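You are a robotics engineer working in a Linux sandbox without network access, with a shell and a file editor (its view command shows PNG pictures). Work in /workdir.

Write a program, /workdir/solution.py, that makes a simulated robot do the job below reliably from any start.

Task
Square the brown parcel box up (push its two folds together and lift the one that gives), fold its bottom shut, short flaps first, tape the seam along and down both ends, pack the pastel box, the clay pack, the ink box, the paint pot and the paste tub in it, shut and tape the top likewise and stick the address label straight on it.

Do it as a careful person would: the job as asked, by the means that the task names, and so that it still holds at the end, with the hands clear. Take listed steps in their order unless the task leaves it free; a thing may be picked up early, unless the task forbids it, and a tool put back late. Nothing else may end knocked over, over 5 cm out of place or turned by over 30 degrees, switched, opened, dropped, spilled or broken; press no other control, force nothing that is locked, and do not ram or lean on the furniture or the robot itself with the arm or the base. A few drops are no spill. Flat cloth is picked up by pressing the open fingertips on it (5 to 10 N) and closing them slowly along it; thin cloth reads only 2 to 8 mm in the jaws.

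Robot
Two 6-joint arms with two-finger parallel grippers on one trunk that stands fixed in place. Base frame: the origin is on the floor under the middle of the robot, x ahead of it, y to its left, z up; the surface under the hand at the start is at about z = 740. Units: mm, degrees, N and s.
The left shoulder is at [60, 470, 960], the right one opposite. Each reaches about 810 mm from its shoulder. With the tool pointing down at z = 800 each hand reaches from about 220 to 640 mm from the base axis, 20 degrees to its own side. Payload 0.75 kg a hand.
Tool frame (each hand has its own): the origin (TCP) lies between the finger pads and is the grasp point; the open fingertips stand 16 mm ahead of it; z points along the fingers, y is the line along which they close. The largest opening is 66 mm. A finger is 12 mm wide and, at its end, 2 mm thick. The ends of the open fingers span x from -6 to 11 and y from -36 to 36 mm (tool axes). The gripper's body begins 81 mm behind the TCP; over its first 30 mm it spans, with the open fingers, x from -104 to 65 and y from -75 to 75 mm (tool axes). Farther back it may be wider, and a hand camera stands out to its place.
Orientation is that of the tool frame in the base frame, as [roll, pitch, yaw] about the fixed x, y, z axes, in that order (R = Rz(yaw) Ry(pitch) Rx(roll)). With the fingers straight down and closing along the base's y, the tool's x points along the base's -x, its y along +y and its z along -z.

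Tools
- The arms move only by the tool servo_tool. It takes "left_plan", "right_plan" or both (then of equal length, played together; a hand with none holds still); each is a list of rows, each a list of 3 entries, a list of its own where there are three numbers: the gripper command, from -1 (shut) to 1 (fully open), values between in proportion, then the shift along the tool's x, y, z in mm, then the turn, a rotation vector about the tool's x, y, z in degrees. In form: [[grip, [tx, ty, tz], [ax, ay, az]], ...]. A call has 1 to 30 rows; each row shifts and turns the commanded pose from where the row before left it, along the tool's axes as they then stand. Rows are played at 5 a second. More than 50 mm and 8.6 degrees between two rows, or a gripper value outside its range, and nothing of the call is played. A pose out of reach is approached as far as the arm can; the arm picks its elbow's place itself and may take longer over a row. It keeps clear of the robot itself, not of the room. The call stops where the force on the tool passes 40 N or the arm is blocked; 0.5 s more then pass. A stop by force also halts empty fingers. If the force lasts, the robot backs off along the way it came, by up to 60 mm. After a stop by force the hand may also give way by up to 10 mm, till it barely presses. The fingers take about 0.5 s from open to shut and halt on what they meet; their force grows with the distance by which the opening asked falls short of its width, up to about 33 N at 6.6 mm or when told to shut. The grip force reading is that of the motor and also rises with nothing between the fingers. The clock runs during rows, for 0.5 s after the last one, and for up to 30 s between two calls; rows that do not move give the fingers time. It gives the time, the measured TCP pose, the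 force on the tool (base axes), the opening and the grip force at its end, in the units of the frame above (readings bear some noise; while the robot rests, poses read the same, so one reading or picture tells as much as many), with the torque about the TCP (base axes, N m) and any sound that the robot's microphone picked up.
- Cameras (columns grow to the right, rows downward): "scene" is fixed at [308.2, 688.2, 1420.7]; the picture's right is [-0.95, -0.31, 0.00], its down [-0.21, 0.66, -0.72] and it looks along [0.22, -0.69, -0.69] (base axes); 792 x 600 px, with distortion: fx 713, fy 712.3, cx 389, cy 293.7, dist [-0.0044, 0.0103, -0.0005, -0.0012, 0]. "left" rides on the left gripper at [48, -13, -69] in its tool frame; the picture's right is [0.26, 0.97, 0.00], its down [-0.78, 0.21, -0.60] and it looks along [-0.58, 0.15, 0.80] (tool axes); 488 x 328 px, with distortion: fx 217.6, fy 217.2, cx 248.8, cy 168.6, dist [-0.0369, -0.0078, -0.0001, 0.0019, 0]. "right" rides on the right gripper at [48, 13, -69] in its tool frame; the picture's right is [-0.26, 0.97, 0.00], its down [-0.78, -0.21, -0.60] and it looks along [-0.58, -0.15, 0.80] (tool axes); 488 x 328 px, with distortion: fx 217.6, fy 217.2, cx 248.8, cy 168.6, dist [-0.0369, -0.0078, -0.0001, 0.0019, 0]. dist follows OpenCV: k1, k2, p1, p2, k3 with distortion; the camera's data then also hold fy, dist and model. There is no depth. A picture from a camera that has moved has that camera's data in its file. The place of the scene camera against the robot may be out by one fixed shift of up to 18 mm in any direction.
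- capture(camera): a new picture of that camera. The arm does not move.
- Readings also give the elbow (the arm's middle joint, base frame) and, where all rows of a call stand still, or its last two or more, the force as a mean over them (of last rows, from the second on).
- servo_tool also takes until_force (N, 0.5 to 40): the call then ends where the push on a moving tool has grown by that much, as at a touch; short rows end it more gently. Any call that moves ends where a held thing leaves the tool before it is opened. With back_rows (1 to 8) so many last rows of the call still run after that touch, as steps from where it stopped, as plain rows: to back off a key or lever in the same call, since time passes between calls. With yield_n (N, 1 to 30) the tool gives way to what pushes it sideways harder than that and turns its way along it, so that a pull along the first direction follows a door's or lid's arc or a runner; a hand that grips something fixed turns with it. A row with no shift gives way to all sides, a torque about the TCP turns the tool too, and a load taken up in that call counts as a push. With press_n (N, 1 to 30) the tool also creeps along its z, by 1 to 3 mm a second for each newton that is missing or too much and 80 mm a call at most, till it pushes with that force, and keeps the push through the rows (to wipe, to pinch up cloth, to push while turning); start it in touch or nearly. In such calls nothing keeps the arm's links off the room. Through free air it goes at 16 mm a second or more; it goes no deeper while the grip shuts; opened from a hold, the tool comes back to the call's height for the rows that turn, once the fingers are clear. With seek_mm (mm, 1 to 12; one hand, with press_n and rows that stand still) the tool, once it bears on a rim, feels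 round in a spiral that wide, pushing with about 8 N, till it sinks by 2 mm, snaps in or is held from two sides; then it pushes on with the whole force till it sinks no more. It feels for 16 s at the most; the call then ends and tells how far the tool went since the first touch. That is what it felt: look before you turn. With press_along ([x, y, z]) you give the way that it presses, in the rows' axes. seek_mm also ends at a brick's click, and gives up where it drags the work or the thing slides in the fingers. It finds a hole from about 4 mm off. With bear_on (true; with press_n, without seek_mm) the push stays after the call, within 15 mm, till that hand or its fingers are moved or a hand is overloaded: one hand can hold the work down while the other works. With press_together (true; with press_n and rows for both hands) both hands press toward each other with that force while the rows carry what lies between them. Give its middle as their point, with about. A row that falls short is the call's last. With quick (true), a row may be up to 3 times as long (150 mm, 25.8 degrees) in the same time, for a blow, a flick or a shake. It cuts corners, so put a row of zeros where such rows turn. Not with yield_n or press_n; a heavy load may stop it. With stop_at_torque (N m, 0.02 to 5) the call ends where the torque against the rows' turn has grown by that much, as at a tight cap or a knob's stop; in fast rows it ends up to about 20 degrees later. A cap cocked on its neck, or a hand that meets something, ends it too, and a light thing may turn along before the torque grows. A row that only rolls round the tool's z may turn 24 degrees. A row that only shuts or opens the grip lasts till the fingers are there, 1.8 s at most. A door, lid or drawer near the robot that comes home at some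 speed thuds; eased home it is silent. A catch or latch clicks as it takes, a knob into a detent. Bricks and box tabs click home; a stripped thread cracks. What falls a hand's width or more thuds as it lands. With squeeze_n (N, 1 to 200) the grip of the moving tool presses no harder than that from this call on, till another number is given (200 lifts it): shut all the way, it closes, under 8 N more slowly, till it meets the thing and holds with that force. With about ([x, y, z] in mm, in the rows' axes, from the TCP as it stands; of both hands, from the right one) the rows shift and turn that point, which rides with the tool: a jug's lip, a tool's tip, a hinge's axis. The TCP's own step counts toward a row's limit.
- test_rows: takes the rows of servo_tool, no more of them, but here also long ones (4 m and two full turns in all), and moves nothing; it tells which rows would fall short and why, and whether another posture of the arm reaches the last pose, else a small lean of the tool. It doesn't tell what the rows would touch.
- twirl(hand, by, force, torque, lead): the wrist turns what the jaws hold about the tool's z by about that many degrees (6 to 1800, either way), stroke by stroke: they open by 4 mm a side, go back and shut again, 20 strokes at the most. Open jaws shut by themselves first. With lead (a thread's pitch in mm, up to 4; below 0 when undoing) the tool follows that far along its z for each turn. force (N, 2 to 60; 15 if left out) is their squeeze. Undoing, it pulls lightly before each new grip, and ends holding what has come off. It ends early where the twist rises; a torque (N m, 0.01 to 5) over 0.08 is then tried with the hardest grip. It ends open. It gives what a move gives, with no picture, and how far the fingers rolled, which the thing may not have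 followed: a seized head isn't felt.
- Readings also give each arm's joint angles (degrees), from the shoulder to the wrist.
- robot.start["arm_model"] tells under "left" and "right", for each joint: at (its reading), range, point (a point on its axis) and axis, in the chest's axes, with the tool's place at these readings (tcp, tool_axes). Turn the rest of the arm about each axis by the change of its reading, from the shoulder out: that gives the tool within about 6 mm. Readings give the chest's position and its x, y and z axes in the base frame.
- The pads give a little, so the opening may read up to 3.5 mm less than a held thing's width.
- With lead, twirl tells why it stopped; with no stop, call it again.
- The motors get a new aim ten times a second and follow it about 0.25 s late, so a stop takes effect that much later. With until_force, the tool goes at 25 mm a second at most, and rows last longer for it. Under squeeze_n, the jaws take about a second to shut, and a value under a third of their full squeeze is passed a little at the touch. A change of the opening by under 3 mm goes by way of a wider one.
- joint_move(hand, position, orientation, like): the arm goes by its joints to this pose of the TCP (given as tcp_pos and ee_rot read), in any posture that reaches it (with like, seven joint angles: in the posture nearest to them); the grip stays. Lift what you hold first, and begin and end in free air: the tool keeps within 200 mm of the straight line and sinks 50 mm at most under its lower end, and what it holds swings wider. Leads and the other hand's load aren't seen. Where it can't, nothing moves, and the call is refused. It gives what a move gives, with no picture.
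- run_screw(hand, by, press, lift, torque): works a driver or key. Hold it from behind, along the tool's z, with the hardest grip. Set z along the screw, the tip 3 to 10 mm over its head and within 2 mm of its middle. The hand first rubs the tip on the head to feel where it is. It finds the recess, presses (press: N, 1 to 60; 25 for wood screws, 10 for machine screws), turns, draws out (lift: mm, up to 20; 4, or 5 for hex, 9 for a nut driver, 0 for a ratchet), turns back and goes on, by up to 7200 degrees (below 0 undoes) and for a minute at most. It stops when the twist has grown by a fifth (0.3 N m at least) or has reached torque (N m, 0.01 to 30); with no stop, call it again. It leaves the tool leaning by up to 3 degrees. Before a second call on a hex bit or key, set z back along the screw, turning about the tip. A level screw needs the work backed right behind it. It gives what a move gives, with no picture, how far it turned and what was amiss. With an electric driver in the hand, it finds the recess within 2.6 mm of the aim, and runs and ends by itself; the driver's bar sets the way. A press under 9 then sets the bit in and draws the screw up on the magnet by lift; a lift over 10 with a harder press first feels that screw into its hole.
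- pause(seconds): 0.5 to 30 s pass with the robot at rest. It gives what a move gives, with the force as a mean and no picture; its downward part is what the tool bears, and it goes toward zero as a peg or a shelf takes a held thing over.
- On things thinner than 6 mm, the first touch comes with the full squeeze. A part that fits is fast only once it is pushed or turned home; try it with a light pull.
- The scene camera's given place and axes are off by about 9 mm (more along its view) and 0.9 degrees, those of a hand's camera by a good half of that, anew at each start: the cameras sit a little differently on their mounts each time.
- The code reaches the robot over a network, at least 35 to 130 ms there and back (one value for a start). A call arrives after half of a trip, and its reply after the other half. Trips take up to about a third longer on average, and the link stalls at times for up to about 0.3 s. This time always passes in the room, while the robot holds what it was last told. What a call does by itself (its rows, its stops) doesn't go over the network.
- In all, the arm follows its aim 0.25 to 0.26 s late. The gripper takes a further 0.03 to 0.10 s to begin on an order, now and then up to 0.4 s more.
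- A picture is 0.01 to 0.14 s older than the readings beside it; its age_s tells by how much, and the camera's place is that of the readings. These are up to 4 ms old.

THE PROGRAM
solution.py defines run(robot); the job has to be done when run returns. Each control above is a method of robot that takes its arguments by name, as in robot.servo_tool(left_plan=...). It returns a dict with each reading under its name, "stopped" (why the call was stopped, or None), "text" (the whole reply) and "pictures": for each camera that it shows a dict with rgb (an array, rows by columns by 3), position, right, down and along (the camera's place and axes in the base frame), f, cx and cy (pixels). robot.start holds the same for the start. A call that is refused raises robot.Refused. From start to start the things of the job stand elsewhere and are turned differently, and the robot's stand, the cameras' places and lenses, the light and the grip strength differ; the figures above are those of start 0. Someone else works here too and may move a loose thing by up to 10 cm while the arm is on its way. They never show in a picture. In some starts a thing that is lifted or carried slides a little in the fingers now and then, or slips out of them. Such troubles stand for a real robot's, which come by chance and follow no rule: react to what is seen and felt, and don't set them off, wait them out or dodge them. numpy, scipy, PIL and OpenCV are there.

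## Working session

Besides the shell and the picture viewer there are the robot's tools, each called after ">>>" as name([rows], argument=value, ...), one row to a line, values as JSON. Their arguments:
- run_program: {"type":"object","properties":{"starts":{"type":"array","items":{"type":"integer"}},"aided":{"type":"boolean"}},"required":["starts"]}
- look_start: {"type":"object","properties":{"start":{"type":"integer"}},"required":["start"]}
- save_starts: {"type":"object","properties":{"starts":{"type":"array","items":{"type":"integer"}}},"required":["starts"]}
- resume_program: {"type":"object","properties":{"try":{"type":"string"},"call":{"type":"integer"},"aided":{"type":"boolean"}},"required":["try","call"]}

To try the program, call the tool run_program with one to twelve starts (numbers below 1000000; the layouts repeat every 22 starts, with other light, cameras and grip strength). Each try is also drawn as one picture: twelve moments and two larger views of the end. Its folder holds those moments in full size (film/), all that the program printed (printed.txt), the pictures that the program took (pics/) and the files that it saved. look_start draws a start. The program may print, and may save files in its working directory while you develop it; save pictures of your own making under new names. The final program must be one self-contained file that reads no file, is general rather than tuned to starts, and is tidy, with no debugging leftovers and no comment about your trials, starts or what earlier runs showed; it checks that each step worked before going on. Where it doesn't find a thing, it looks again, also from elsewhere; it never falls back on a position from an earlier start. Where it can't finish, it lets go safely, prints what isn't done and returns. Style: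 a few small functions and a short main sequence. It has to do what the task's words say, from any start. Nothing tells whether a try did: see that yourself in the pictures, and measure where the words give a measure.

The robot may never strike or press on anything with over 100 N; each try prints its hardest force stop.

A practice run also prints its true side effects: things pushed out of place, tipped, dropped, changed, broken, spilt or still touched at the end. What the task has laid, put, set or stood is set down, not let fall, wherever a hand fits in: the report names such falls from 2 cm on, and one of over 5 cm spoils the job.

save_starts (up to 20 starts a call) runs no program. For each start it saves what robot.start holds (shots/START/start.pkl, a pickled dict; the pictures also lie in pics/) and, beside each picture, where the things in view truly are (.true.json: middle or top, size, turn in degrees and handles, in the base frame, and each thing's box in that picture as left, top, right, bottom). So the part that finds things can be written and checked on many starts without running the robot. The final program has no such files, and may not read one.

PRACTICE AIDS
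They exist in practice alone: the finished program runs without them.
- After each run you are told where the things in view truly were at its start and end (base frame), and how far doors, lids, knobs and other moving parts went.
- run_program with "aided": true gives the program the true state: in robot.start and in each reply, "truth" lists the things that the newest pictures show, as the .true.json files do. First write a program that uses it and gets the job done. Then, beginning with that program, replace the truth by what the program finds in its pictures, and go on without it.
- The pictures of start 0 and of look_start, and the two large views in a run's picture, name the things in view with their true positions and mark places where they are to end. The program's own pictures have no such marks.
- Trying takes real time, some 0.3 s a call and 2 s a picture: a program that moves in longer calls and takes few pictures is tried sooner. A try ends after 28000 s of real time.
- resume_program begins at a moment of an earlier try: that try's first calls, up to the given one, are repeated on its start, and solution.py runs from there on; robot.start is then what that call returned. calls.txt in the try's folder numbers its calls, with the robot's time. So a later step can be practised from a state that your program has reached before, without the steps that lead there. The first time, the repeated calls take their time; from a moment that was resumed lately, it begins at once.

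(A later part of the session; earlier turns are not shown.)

```bash
cd /workdir && wc -l src/*.py && cat src/a_base.py
```

```text
  370 src/a_base.py
  288 src/b_vision.py
   84 src/c_models.py
  141 src/d_look.py
  174 src/e_box.py
  325 src/f_tape.py
  209 src/g_pack.py
  108 src/h_label.py
   18 src/z_main.py
 1717 total
"""Square up a parcel box, tape its bottom, pack it, tape its top and label it."""
import math
import re
from collections import namedtuple
from contextlib import suppress
from functools import partial

import cv2
import numpy as np
from scipy.linalg import block_diag
from scipy.ndimage import map_coordinates
from scipy.spatial.transform import Rotation

TABLE = 740
X, Y, Z = np.eye(3)
NONE = np.zeros(3)
OPEN, SHUT = 1, -1
HANDS = ("left", "right")


class Trouble(Exception):
    """A step did not go as it should."""


# ---------------------------------------------------------------- geometry

def vec(*values):
    return np.array(values, float)


def unit(v):
    return np.asarray(v, float) / np.linalg.norm(v)


def cos(degrees):
    return math.cos(math.radians(degrees))


def sin(degrees):
    return math.sin(math.radians(degrees))


def heading(v):
    return math.degrees(math.atan2(v[1], v[0]))


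def wrap(degrees):
    return (np.asarray(degrees) + 180) % 360 - 180


def turn(rotvec):
    return cv2.Rodrigues(np.radians(np.asarray(rotvec, float)))[0]


def rotvec(R):
    return Rotation.from_matrix(R).as_rotvec(degrees=True)


def Rx(degrees):
    return turn(degrees * X)


def Ry(degrees):
    return turn(degrees * Y)


def Rz(degrees):
    return turn(degrees * Z)


def frame(z, x=None, y=None):
    """Axes with z as given and x or y as near as possible to the direction given."""
    z = unit(z)
    x = unit(np.cross(y, z) if x is None else x - z * np.dot(x, z))
    return np.array([x, np.cross(z, x), z]).T


DOWN = frame(-Z, y=Y)


class Place:
    """A spot and heading on the table; calling it turns local coordinates into base coordinates."""

    def __init__(self, x, y, yaw):
        self.pose, self.yaw = vec(x, y, yaw), yaw
        self.origin, self.R = vec(x, y, TABLE), Rz(yaw)
        self.u, self.v = self.R[:, 0], self.R[:, 1]

    def __call__(self, u, v, z):
        return self.origin + self.R @ vec(u, v, z)

    def local(self, point):
        return (point - self.origin) @ self.R

    def carry(self, groups):
        return [self.origin + np.asarray(points, float) @ self.R.T for points in groups]

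    def near(self, pose, mm, degrees):
        return np.hypot(*(self.pose - pose)[:2]) < mm and abs(wrap(self.yaw - pose[2])) < degrees

    def lean(self, along, across, bracket):
        """Fingers down, the hand leaning toward +u and +v, its bracket at a heading from u."""
        z = vec(-sin(along) / cos(along), -sin(across) / cos(across), -1)
        return self.R @ frame(z, x=-vec(cos(bracket), sin(bracket), 0))


# ---------------------------------------------------------------- arm model

SHOULDER = {"left": vec(60, 470, 960), "right": vec(60, -470, 960)}
SIDE = {"left": -1, "right": 1}
ELBOW, FOREARM, HAND, FINGERTIP, REACH = vec(59.55, 0, 300), 300, 199.8, 16, 602
LOWEST, HIGHEST = vec(-175, -104, 2, -175, 8, -175), vec(175, 70, 178, 175, 126, 175)
STIFFNESS = vec(60, 265, 227, 14, 37, 10)       # N m per radian
FRICTION = vec(.11, .28, .42, .2, .22, .2)      # degrees by which a joint trails its command


def links(hand, q):
    """Elbow, wrist, TCP, tool axes and the six joint axes at these joint angles."""
    side = SIDE[hand]
    R1 = Rz(side * q[0])
    R3 = R1 @ Ry(q[1] + q[2])
    R4 = R3 @ Rz(side * q[3])
    R6 = R4 @ Ry(q[4]) @ Rz(side * q[5])
    elbow = SHOULDER[hand] + R1 @ Ry(q[1]) @ ELBOW
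    wrist = elbow + FOREARM * R3[:, 2]
    axes = np.array([side * Z, R1[:, 1], R1[:, 1], side * R3[:, 2], R4[:, 1], side * R6[:, 2]])
    return elbow, wrist, wrist + HAND * R6[:, 2], R6, axes


def forward(hand, q):
    return links(hand, q)[2:4]


def stretch(hand, p, R):
    return np.linalg.norm(p - HAND * R[:, 2] - SHOULDER[hand])


def inverse(hand, p, R):
    wrist = p - HAND * R[:, 2] - SHOULDER[hand]
    upper, kink = np.linalg.norm(ELBOW), heading(ELBOW[::-2])
    bend = math.degrees(math.acos(np.clip((wrist @ wrist - upper ** 2 - FOREARM ** 2) / (2 * upper * FOREARM), -1, 1)))
    lift = heading((wrist[2], np.hypot(*wrist[:2]))) - heading((upper + FOREARM * cos(bend), FOREARM * sin(bend)))
    M = (Rz(heading(wrist)) @ Ry(lift + bend)).T @ R
    side = SIDE[hand]
    return vec(side * heading(wrist), lift - kink, bend + kink, side * heading(M[:, 2]),
               heading((M[2, 2], np.hypot(*M[:2, 2]))), side * heading((-M[2, 0], M[2, 1])))


def margin(hand, p, R):
    """Millimetres of reach or degrees of a joint's range that are left, whichever is less."""
    q = inverse(hand, p, R)
    return min(REACH - stretch(hand, p, R), (q - LOWEST).min(), (HIGHEST - q).min())


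def within_reach(hand, p, R, spare=0):
    """The tool axes, leant toward the shoulder as far as it takes to reach p."""
    axis = np.cross(R[:, 2], p - SHOULDER[hand])
    for degrees in np.arange(0, 45, .5):
        leant = turn(degrees * unit(axis)) @ R
        if stretch(hand, p, leant) <= REACH - spare:
            return leant
    raise Trouble(f"the {hand} hand cannot reach {np.round(p)}")


def eased(hand, p, R):
    """The tool axes, leant as little as it takes to be at p with some room in every joint."""
    leans = [turn(lean * vec(cos(a), sin(a), 0)) @ R for lean in range(0, 61, 4) for a in range(0, 360, 30)]
    return max(leans, key=lambda leant: min(12, margin(hand, p, leant)))


def jacobian(hand, q, point):
    """Shift of a point on the tool (mm) and turn of the tool (degrees) per degree of each joint."""
    elbow, wrist, _, _, axes = links(hand, q)
    pivots = np.array([SHOULDER[hand], SHOULDER[hand], elbow, wrist, wrist, wrist])
    return np.hstack([np.radians(np.cross(axes, point - pivots)), axes]).T


def joint_lead(hand, q, way):
    """Degrees by which the command must lead each joint to make up for friction and sag."""
    elbow, wrist, _, R, axes = links(hand, q)
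    masses = ((wrist + 100 * R[:, 2], .9), ((elbow + wrist) / 2, .9), ((SHOULDER[hand] + elbow) / 2, .8))
    shoulder = sum(np.cross(at - SHOULDER[hand], -.00981 * kg * Z) for at, kg in masses) @ axes[1]
    forearm = np.cross(100 * R[:, 2], -.00883 * Z) @ axes[3]
    return (FRICTION + vec(0, .065 * abs(shoulder), 0, 0, 0, 0)) * way - vec(0, .13 * shoulder + .1, .33, .45 * forearm, 0, 0)


# ---------------------------------------------------------------- motion

# A way point: TCP, tool axes, gripper command and the force to push with. None keeps what was.
To = namedtuple("To", "p R grip push", defaults=(None,) * 4)


def tip(p, R, grip=None, push=None):
    """The way point that puts the fingertips at p."""
    return To(p - FINGERTIP * R[:, 2], R, grip, push)


def together(*stages):
    """Stages that each give a way point for both hands, as each hand's way."""
    return {hand: [stage[hand] for stage in stages] for hand in HANDS}


class Arm:
    """Turns true way points into the rows that bring a soft, miscalibrated arm there."""

    def __init__(self, hand, read):
        self.hand, self.sent = hand, read
        self.aim = To(*read, OPEN, NONE)
        self.offsets, self.shift = np.zeros(6), NONE
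        self.way, self.trim, self.sag = np.zeros(6), np.zeros(6), np.zeros(6)
        self.q = inverse(hand, *read)
        self.hold()

    def hold(self, contact=NONE, weight=0, centre=NONE):
        """Say where the held tool touches the work and where its weight hangs (tool axes)."""
        self.contact, self.weight, self.centre = contact, weight, centre

    def true(self, p, R):
        p, R = forward(self.hand, inverse(self.hand, p, R) + self.offsets)
        return p + self.shift, R

    def joints(self, p, R):
        return inverse(self.hand, p - self.shift, within_reach(self.hand, p - self.shift, R))

    def row(self, to):
        q = self.joints(to.p, to.R)
        change = wrap(q - self.q)
        self.way = np.clip(self.way + change / .15, -1, 1)
        self.trim = self.trim * np.exp(-np.abs(change).max() / 25)
        torque = sum(jacobian(self.hand, q, to.p + to.R @ at)[:3].T @ force
                     for at, force in ((self.contact, to.push), (self.centre, self.weight * Z)))
        give = np.degrees(np.degrees(torque) / 1000 / STIFFNESS)
        p, R = forward(self.hand, q - self.offsets + joint_lead(self.hand, q, self.way) + self.trim + self.sag + give)
        p0, R0 = self.sent
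        shift, spin = R0.T @ (p - p0), rotvec(R0.T @ R)
        share = 1 / max(1, np.linalg.norm(shift) / 49.5, np.linalg.norm(spin) / 8.5)
        self.sent, self.aim, self.q = (p0 + R0 @ shift * share, R0 @ turn(spin * share)), to, q
        return [float(to.grip), (shift * share).tolist(), (spin * share).tolist()]


def between(a, b, t):
    return To(a.p + (b.p - a.p) * t, a.R @ turn(rotvec(a.R.T @ b.R) * t), b.grip, a.push + (b.push - a.push) * t)


class Arms:
    """Both arms, moved in true coordinates."""

    def __init__(self, robot):
        self.robot, self.reply, self.heard = robot, robot.start, ""
        self.arm = {hand: Arm(hand, self.read(hand)) for hand in HANDS}

    def read(self, hand):
        R = Rotation.from_euler("xyz", self.reply[hand + "_ee_rot"], degrees=True).as_matrix()
        return vec(*self.reply[hand + "_tcp_pos"]), R

    def pose(self, hand):
        return self.arm[hand].true(*self.read(hand))

    def fingertip(self, hand):
        p, R = self.pose(hand)
        return p + FINGERTIP * R[:, 2]

    def aim(self, hand):
        return self.arm[hand].aim

    def width(self, hand):
        return self.reply[hand + "_width"]

    def move(self, step=36, swing=6.5, squeeze=None, **ways):
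        """Straight lines through each hand's way points, at most step mm and swing degrees a row."""
        ways = {hand: way if isinstance(way, list) else [way] for hand, way in ways.items()}
        now, points = {hand: self.aim(hand) for hand in ways}, {hand: [] for hand in ways}
        for leg in range(max(map(len, ways.values()))):
            goal = {hand: To(*(old if new is None else new for old, new in zip(now[hand], way[min(leg, len(way) - 1)])))
                    for hand, way in ways.items()}
            rows = max(max(np.linalg.norm(b.p - a.p) / step, np.linalg.norm(rotvec(a.R.T @ b.R)) / swing,
                           np.linalg.norm(b.push - a.push) / 3, 1) for a, b in zip(now.values(), goal.values()))
            rows = math.ceil(rows - 1e-6)
            for hand in ways:
                points[hand] += [between(now[hand], goal[hand], (k + 1) / rows) for k in range(rows)]
            now = goal
        for first in range(0, max(map(len, points.values())), 30):
            self.play({hand: way[first:first + 30] for hand, way in points.items()}, squeeze)

    def play(self, points, squeeze, tries=3):
        for hand, way in points.items():
            for to in way:
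                self.arm[hand].joints(to.p, to.R)
        before = {hand: self.aim(hand) for hand in HANDS}
        plans = {hand + "_plan": [self.arm[hand].row(to) for to in way] for hand, way in points.items()}
        self.reply = self.robot.servo_tool(**plans, **({"squeeze_n": squeeze} if squeeze else {}))
        self.heard += "".join(line for line in self.reply["text"].splitlines() if "heard" in line)
        stop = self.reply["stopped"]
        short = re.search(r"row \d+:.*short by ([\d.]+) mm and ([\d.]+) deg", self.reply["text"])
        if stop or short:
            slight = self.harmless(stop, before) if stop else float(short[1]) < 15 and float(short[2]) < 6
            for hand in HANDS if stop else points:
                self.start_afresh(hand)
            if not (slight and tries):
                raise Trouble(stop or "a hand fell short")
            played = int(re.findall(r"row (\d+)", (stop or short[0]) + " row 0")[0])
            self.play({hand: way[min(played, len(way) - 1):] for hand, way in points.items()}, squeeze, tries - 1)

    def harmless(self, stop, before):
        """A jolt as the fingers shut, or something leaving fingers that did not hold it."""
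        hand = "left" if "left hand" in stop else "right"
        if "left the tool" in stop:
            return self.aim(hand).grip != SHUT
        return self.aim(hand).grip != before[hand].grip and np.allclose(self.aim(hand).p, before[hand].p)

    def start_afresh(self, hand):
        """After a call that was cut short, command the pose that the hand is in."""
        arm = self.arm[hand]
        arm.sent, arm.aim = self.read(hand), To(*self.pose(hand), arm.aim.grip, NONE)
        if not self.reply["stopped"]:
            with suppress(self.robot.Refused):
                self.reply = self.robot.joint_move(hand=hand, position=self.reply[hand + "_tcp_pos"],
                                                   orientation=self.reply[hand + "_ee_rot"],
                                                   like=self.reply[hand + "_joint angles"])

    def go(self, **goals):
        """Through free air, each joint turning evenly; how far the arm then lags teaches how it sags."""
        ends = {hand: (self.arm[hand].q, self.arm[hand].joints(to.p, to.R)) for hand, to in goals.items()}
        for rows in range(2, 120):
            paths = {hand: [forward(hand, q) for q in np.linspace(*qs, rows + 1)] for hand, qs in ends.items()}
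            if all(np.abs(b - a).max() <= 12 * rows for a, b in ends.values()) and all(
                    np.linalg.norm(b[0] - a[0]) <= 42 and np.trace(a[1].T @ b[1]) >= 1 + 2 * cos(7.6)
                    for path in paths.values() for a, b in zip(path, path[1:])):
                break
        self.move(60, 9, **{hand: [To(p + self.arm[hand].shift, R, goals[hand].grip, NONE) for p, R in path[1:]]
                            for hand, path in paths.items()})
        for hand in goals:
            self.arm[hand].sag += .3 * np.clip(self.lag(hand), -1, 1)

    def lag(self, hand):
        return wrap(self.arm[hand].q - self.arm[hand].joints(*self.pose(hand)))

    def settle(self, *hands):
        """Trim away what is left between the aim and the reading."""
        for _ in range(2):
            off = [hand for hand in hands if np.linalg.norm(self.pose(hand)[0] - self.aim(hand).p) > 1.5]
            if not off:
                return
            for hand in off:
                arm, error = self.arm[hand], self.lag(hand)
                error[np.abs(error) < .07] = 0
                arm.trim = arm.trim + np.clip(np.where(error * arm.way < np.abs(error) / 2, .6, 1) * error, -1.5, 1.5)
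                arm.way = np.where(error != 0, np.sign(error), arm.way)
            self.move(**{hand: [To(), To()] for hand in off})

    def grip(self, hand, grip):
        self.play({hand: [self.aim(hand)._replace(grip=grip)]}, None)

    def rise(self, hand, height):
        """Straight up, to this height over the table."""
        p = vec(*self.aim(hand).p[:2], max(self.aim(hand).p[2], TABLE + height))
        self.move(step=25, **{hand: To(p, eased(hand, p, self.aim(hand).R), push=NONE)})

    def lower(self, hands, depth, lag, step=3):
        """Go down by depth at the most, each hand until it is held up so much that it lags."""
        def behind(hand):
            return (self.pose(hand)[0] - self.aim(hand).p)[2]
        before = {hand: behind(hand) for hand in hands}
        for _ in range(depth // step):
            free = [hand for hand in hands if behind(hand) - before[hand] < lag]
            if free:
                self.move(**{hand: To(self.aim(hand).p - step * Z) for hand in free})

    def rest(self, seconds=.5):
        self.reply = self.robot.pause(seconds=seconds)
```

```bash
cd /workdir && cat src/e_box.py
```

```text
# ---------------------------------------------------------------- opening the box

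FOLDING = Place(395, -88, -35.5)      # where the box stands to have its bottom shut


def corner(p, R, grip=None, push=None, side=1):
    """The way point that puts a corner of the shut fingertips at p."""
    return tip(p - 6 * side * R[:, 0], R, grip, push)


def slide_flat(bot, goal):
    """Press a fingertip of each hand on the flat box and take it along."""
    def fingertips(place, left, right, push=NONE):
        return {"left": tip(place(-60, 80, left), place.lean(-12, 18, 50), SHUT, push),
                "right": tip(place(-20, -200, right), place.lean(0, -8, 90), SHUT, push)}
    bot.go(**fingertips(bot.box, 130, 130))
    bot.move(**fingertips(bot.box, 17, 23))
    bot.lower(HANDS, 24, 2.5)
    heights = [bot.fingertip(hand)[2] - TABLE - 2 for hand in HANDS]
    path = [fingertips(Place(*pose), *heights, -6 * Z) for pose in np.linspace(bot.box.pose, goal, 5)]
    bot.move(step=10, swing=3, **together(*path))
    for _ in range(2):
        bot.move(step=6, **{hand: To(bot.aim(hand).p + (path[-1][hand].p - bot.pose(hand)[0]) * (.7, .7, 0)) for hand in HANDS})
    bot.move(step=10, **{hand: To(bot.pose(hand)[0] + 25 * Z, push=NONE) for hand in HANDS})
    bot.move(**fingertips(Place(*goal), 130, 130))


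def make_room(bot):
    """slide the flat box to where both hands can work on it"""
    gun = bot.gun.pose
    goal = vec(465, np.clip(gun[1] + 385, -25, max(5, bot.box.pose[1]) + 10), -np.clip((505 - gun[0]) / 5, 0, 15))
    for _ in range(4):
        if bot.box.near(goal, 13, 5):
            return
        attempt(bot, slide_flat, goal)
        find_flat_box(bot, Place(*goal)(0, -80, 0))
    if not bot.box.near(goal, 30, 10):
        raise Trouble("the flat box does not slide")


def crack_open(bot, height=4.5):
    """Push the two folds together, each with a fingertip's corner between its layers, and lift the right one, which gives."""
    box, u = bot.box, -8
    left, right = box.lean(0, 13, 90), box.lean(0, -22, 90)
    bot.go(left=tip(box(u, 130, 130), left, SHUT), right=corner(box(u, -296, 130), right, SHUT))
    bot.move(left=tip(box(u, 129, 20), left), right=corner(box(u, -296, 20), right))
    bot.settle(*HANDS)
    bot.move(step=4, left=tip(box(u, 129, -7), left), right=corner(box(u, -296, -4), right))
    low = box.local(bot.fingertip("right") + 6 * right[:, 0])[2] + height
    bot.move(step=4, right=[corner(box(u, v, low + 2), right) for v in (-298, -288)])
    sag = low + 2 - box.local(bot.fingertip("right") + 6 * right[:, 0])[2]
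    bot.move(step=4, right=[corner(box(u, v, low + sag), right) for v in (-286, -258)])
    start, stop = box.local(bot.fingertip("right") + 6 * right[:, 0])[1], bot.pose("left")[0] - 3 * Z
    bot.note("height", sag, box.local(bot.fingertip("right") + 6 * right[:, 0])[2] - low + height)
    for angle, force in ((1, 4), (3, 5), (4, 6), (5, 7), (6, 8), (7, 9), (8, 10), (9, 11.5), (13, 10), (18, 6), (28, 3), (40, 2), (52, 1.5), (62, 1.5)):
        fold = box(u, start + 160 - 160 * cos(angle), low + 160 * sin(angle))
        bot.move(step=6, right=corner(fold, right, push=force * box.v), left=To(stop, push=(1 - force) * box.v - 3 * Z))
        if (bot.aim("right").p - bot.pose("right")[0]) @ box.v > 16:
            break
    bot.move(step=12, right=[corner(box(u, -248, 113), right, push=NONE), corner(box(u, -290, 120), right)], left=To(push=NONE))
    bot.move(left=tip(box(u, 150, 150), left), right=corner(box(u, -290, 200), right))


def bend_over(bot):
    """Pin the lower wall by its flap and swing the other walls past upright, to break the creases in."""
    box, u = bot.box, -8
    steep, left, right = box.R @ Rz(-22) @ Ry(-36) @ DOWN, box.R @ Rz(-22) @ Ry(-48) @ DOWN, box.lean(0, -24, 90)

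    def wall(angle, force=0):
        v, z = (-115 - 160 * cos(angle), 160 * sin(angle) - 17) if angle <= 80 else (
            -110 - 140 * cos(angle) - 3.4 * sin(angle), 3.4 + 140 * sin(angle) - 3.4 * cos(angle))
        return corner(box(u, v, z), right, push=force * box.v, side=-1)
    bot.go(left=corner(box(-150, -30, 180), steep, SHUT), right=corner(box(u, -290, 160), right, SHUT, side=-1))
    bot.move(left=corner(box(-152, -55, 18), steep), right=corner(box(u, -282, 20), right, side=-1))
    bot.settle(*HANDS)
    bot.move(step=6, left=[corner(box(-135, -58, 11), left), corner(box(-115, -60, 9), left), corner(box(-113, -60, -6), left, push=-3 * Z)])
    bot.move(step=6, right=wall(13, 4))
    bot.move(step=10, right=[wall(*at) for at in ((25, 3), (40, 2), (60, 1.5), (80, 1), (100, 1), (112, 1), (124, 1))])
    bot.move(step=15, right=[wall(95), wall(60)])
    bot.move(step=20, right=corner(box(u, -260, 220), right, side=-1),
             left=[corner(box(-116, -60, 15), left, push=NONE), corner(box(-160, -40, 60), left), corner(box(-165, 20, 220), steep)])


def flap_grip(middle, Q, angle, hand, bend, grip=None, back=0):
    """A hand's grip on its long bottom flap, the box turned by Q from lying and the hand tilted outward by bend."""
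    side = SIDE[hand]
    along, z = (-80, X) if hand == "left" else (0, Rz(10) @ X)
    hinge = middle + Q @ vec(-46, -side * 80 * cos(angle), side * (80 * sin(angle) + 1.7))
    T = Q @ Ry(side * bend)
    return To(hinge + T @ (vec(-54, along, 0) - back * z), T @ frame(z, y=-Z), grip)


def pinch_flap(bot, hand):
    bot.grip(hand, SHUT)
    if not 1.2 < bot.width(hand) < 8:
        raise Trouble(f"the {hand} hand missed the flap")


def stand_up(bot):
    """Lift the lying box by its upper bottom flap and stand it on its top flaps."""
    box, angle = bot.box, bot.angle
    middle, place = box(*lying_middle(angle)), Place(425, -50, 0)

    def hold(middle, Q=box.R, bend=20, **how):
        return flap_grip(middle, Q, angle, "right", bend, **how)
    bot.go(left=park("left"), right=hold(middle + 50 * Z, grip=OPEN, back=55))
    bot.move(right=hold(middle - 20 * Z, back=55))
    bot.move(step=12, right=hold(middle - 18 * Z))
    bot.move(step=5, right=hold(middle - 8 * Z))
    pinch_flap(bot, "right")
    bot.move(right=hold(middle + vec(-10, 0, 50)))
    swing = rotvec(box.R.T @ ON_END)
    bot.move(swing=4, right=[hold(place(*at), box.R @ turn(swing * share))
                             for share, at in ((1 / 3, (35, -10, 185)), (2 / 3, (15, -10, 190)), (1, (5, 0, 160)))])
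    bot.move(step=5, right=hold(place(0, 0, 138), ON_END, 4))
    bot.lower(["right"], 20, 6, 5)
    bot.grip("right", .6)
    bot.move(right=hold(place(0, 0, 132), ON_END, 4, back=80))
    bot.box = Place(410, -42, 0)


def shear(bot):
    """Take the box by both long bottom flaps, shear it well past square and set it down at the work place."""
    def hold(place, z, angle, hands=HANDS, **how):
        return {hand: flap_grip(place(0, 0, z), place.R @ ON_END, angle, hand, 6, **how) for hand in hands}
    box, angle, air = bot.box, bot.angle, Place(400, -20, 0)
    bot.go(**hold(box, 126, angle, grip=.6, back=90))
    bot.settle(*HANDS)
    bot.move(step=12, **hold(box, 121, angle))
    for hand in HANDS:
        pinch_flap(bot, hand)
    bot.move(step=15, **hold(box, 150, angle))
    path = [hold(air, 150, at) for at in (*np.linspace(angle, 148, 7), *np.linspace(148, 92, 6))]
    bot.move(step=15, **together(*path))
    bot.grip("left", .6)
    bot.move(left=[hold(air, 150, 92, back=75)["left"], To(vec(320, 200, 1050))])
    bot.box = FOLDING
    bot.move(swing=4, **hold(bot.box, 146, 90, ["right"]))
    bot.move(step=8, **hold(bot.box, 116, 90, ["right"]))
    bot.grip("right", .6)
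    bot.move(**hold(bot.box, 146, 90, ["right"], back=60))


def open_up(bot):
    """push the folds together and lift the one that gives"""
    bot.angle = 0
    for _ in range(6):
        act, angles = (crack_open, (3, 13, 25)) if bot.angle < 7 else (bend_over, (15, 35, 48, 58, 68))
        attempt(bot, act)
        find_tube(bot, LYING_BOX, angles)
        if bot.angle > 40:
            return
    raise Trouble("the box falls flat again")


def stand_on_end(bot):
    """stand the box on end"""
    for _ in range(3):
        if attempt(bot, stand_up):
            return find_tube(bot, STANDING_BOX, (60, 70, 80))
        find_tube(bot, LYING_BOX, (48, 58, 68))
    raise Trouble("I cannot lift the box")


def square_up(bot):
    """square the box up"""
    for _ in range(4):
        attempt(bot, shear)
        find_tube(bot, STANDING_BOX, (65, 75, 85))
        if bot.angle > 76 and bot.box.near(FOLDING.pose, 30, 12):
            return
    raise Trouble("the box does not stay square")
```

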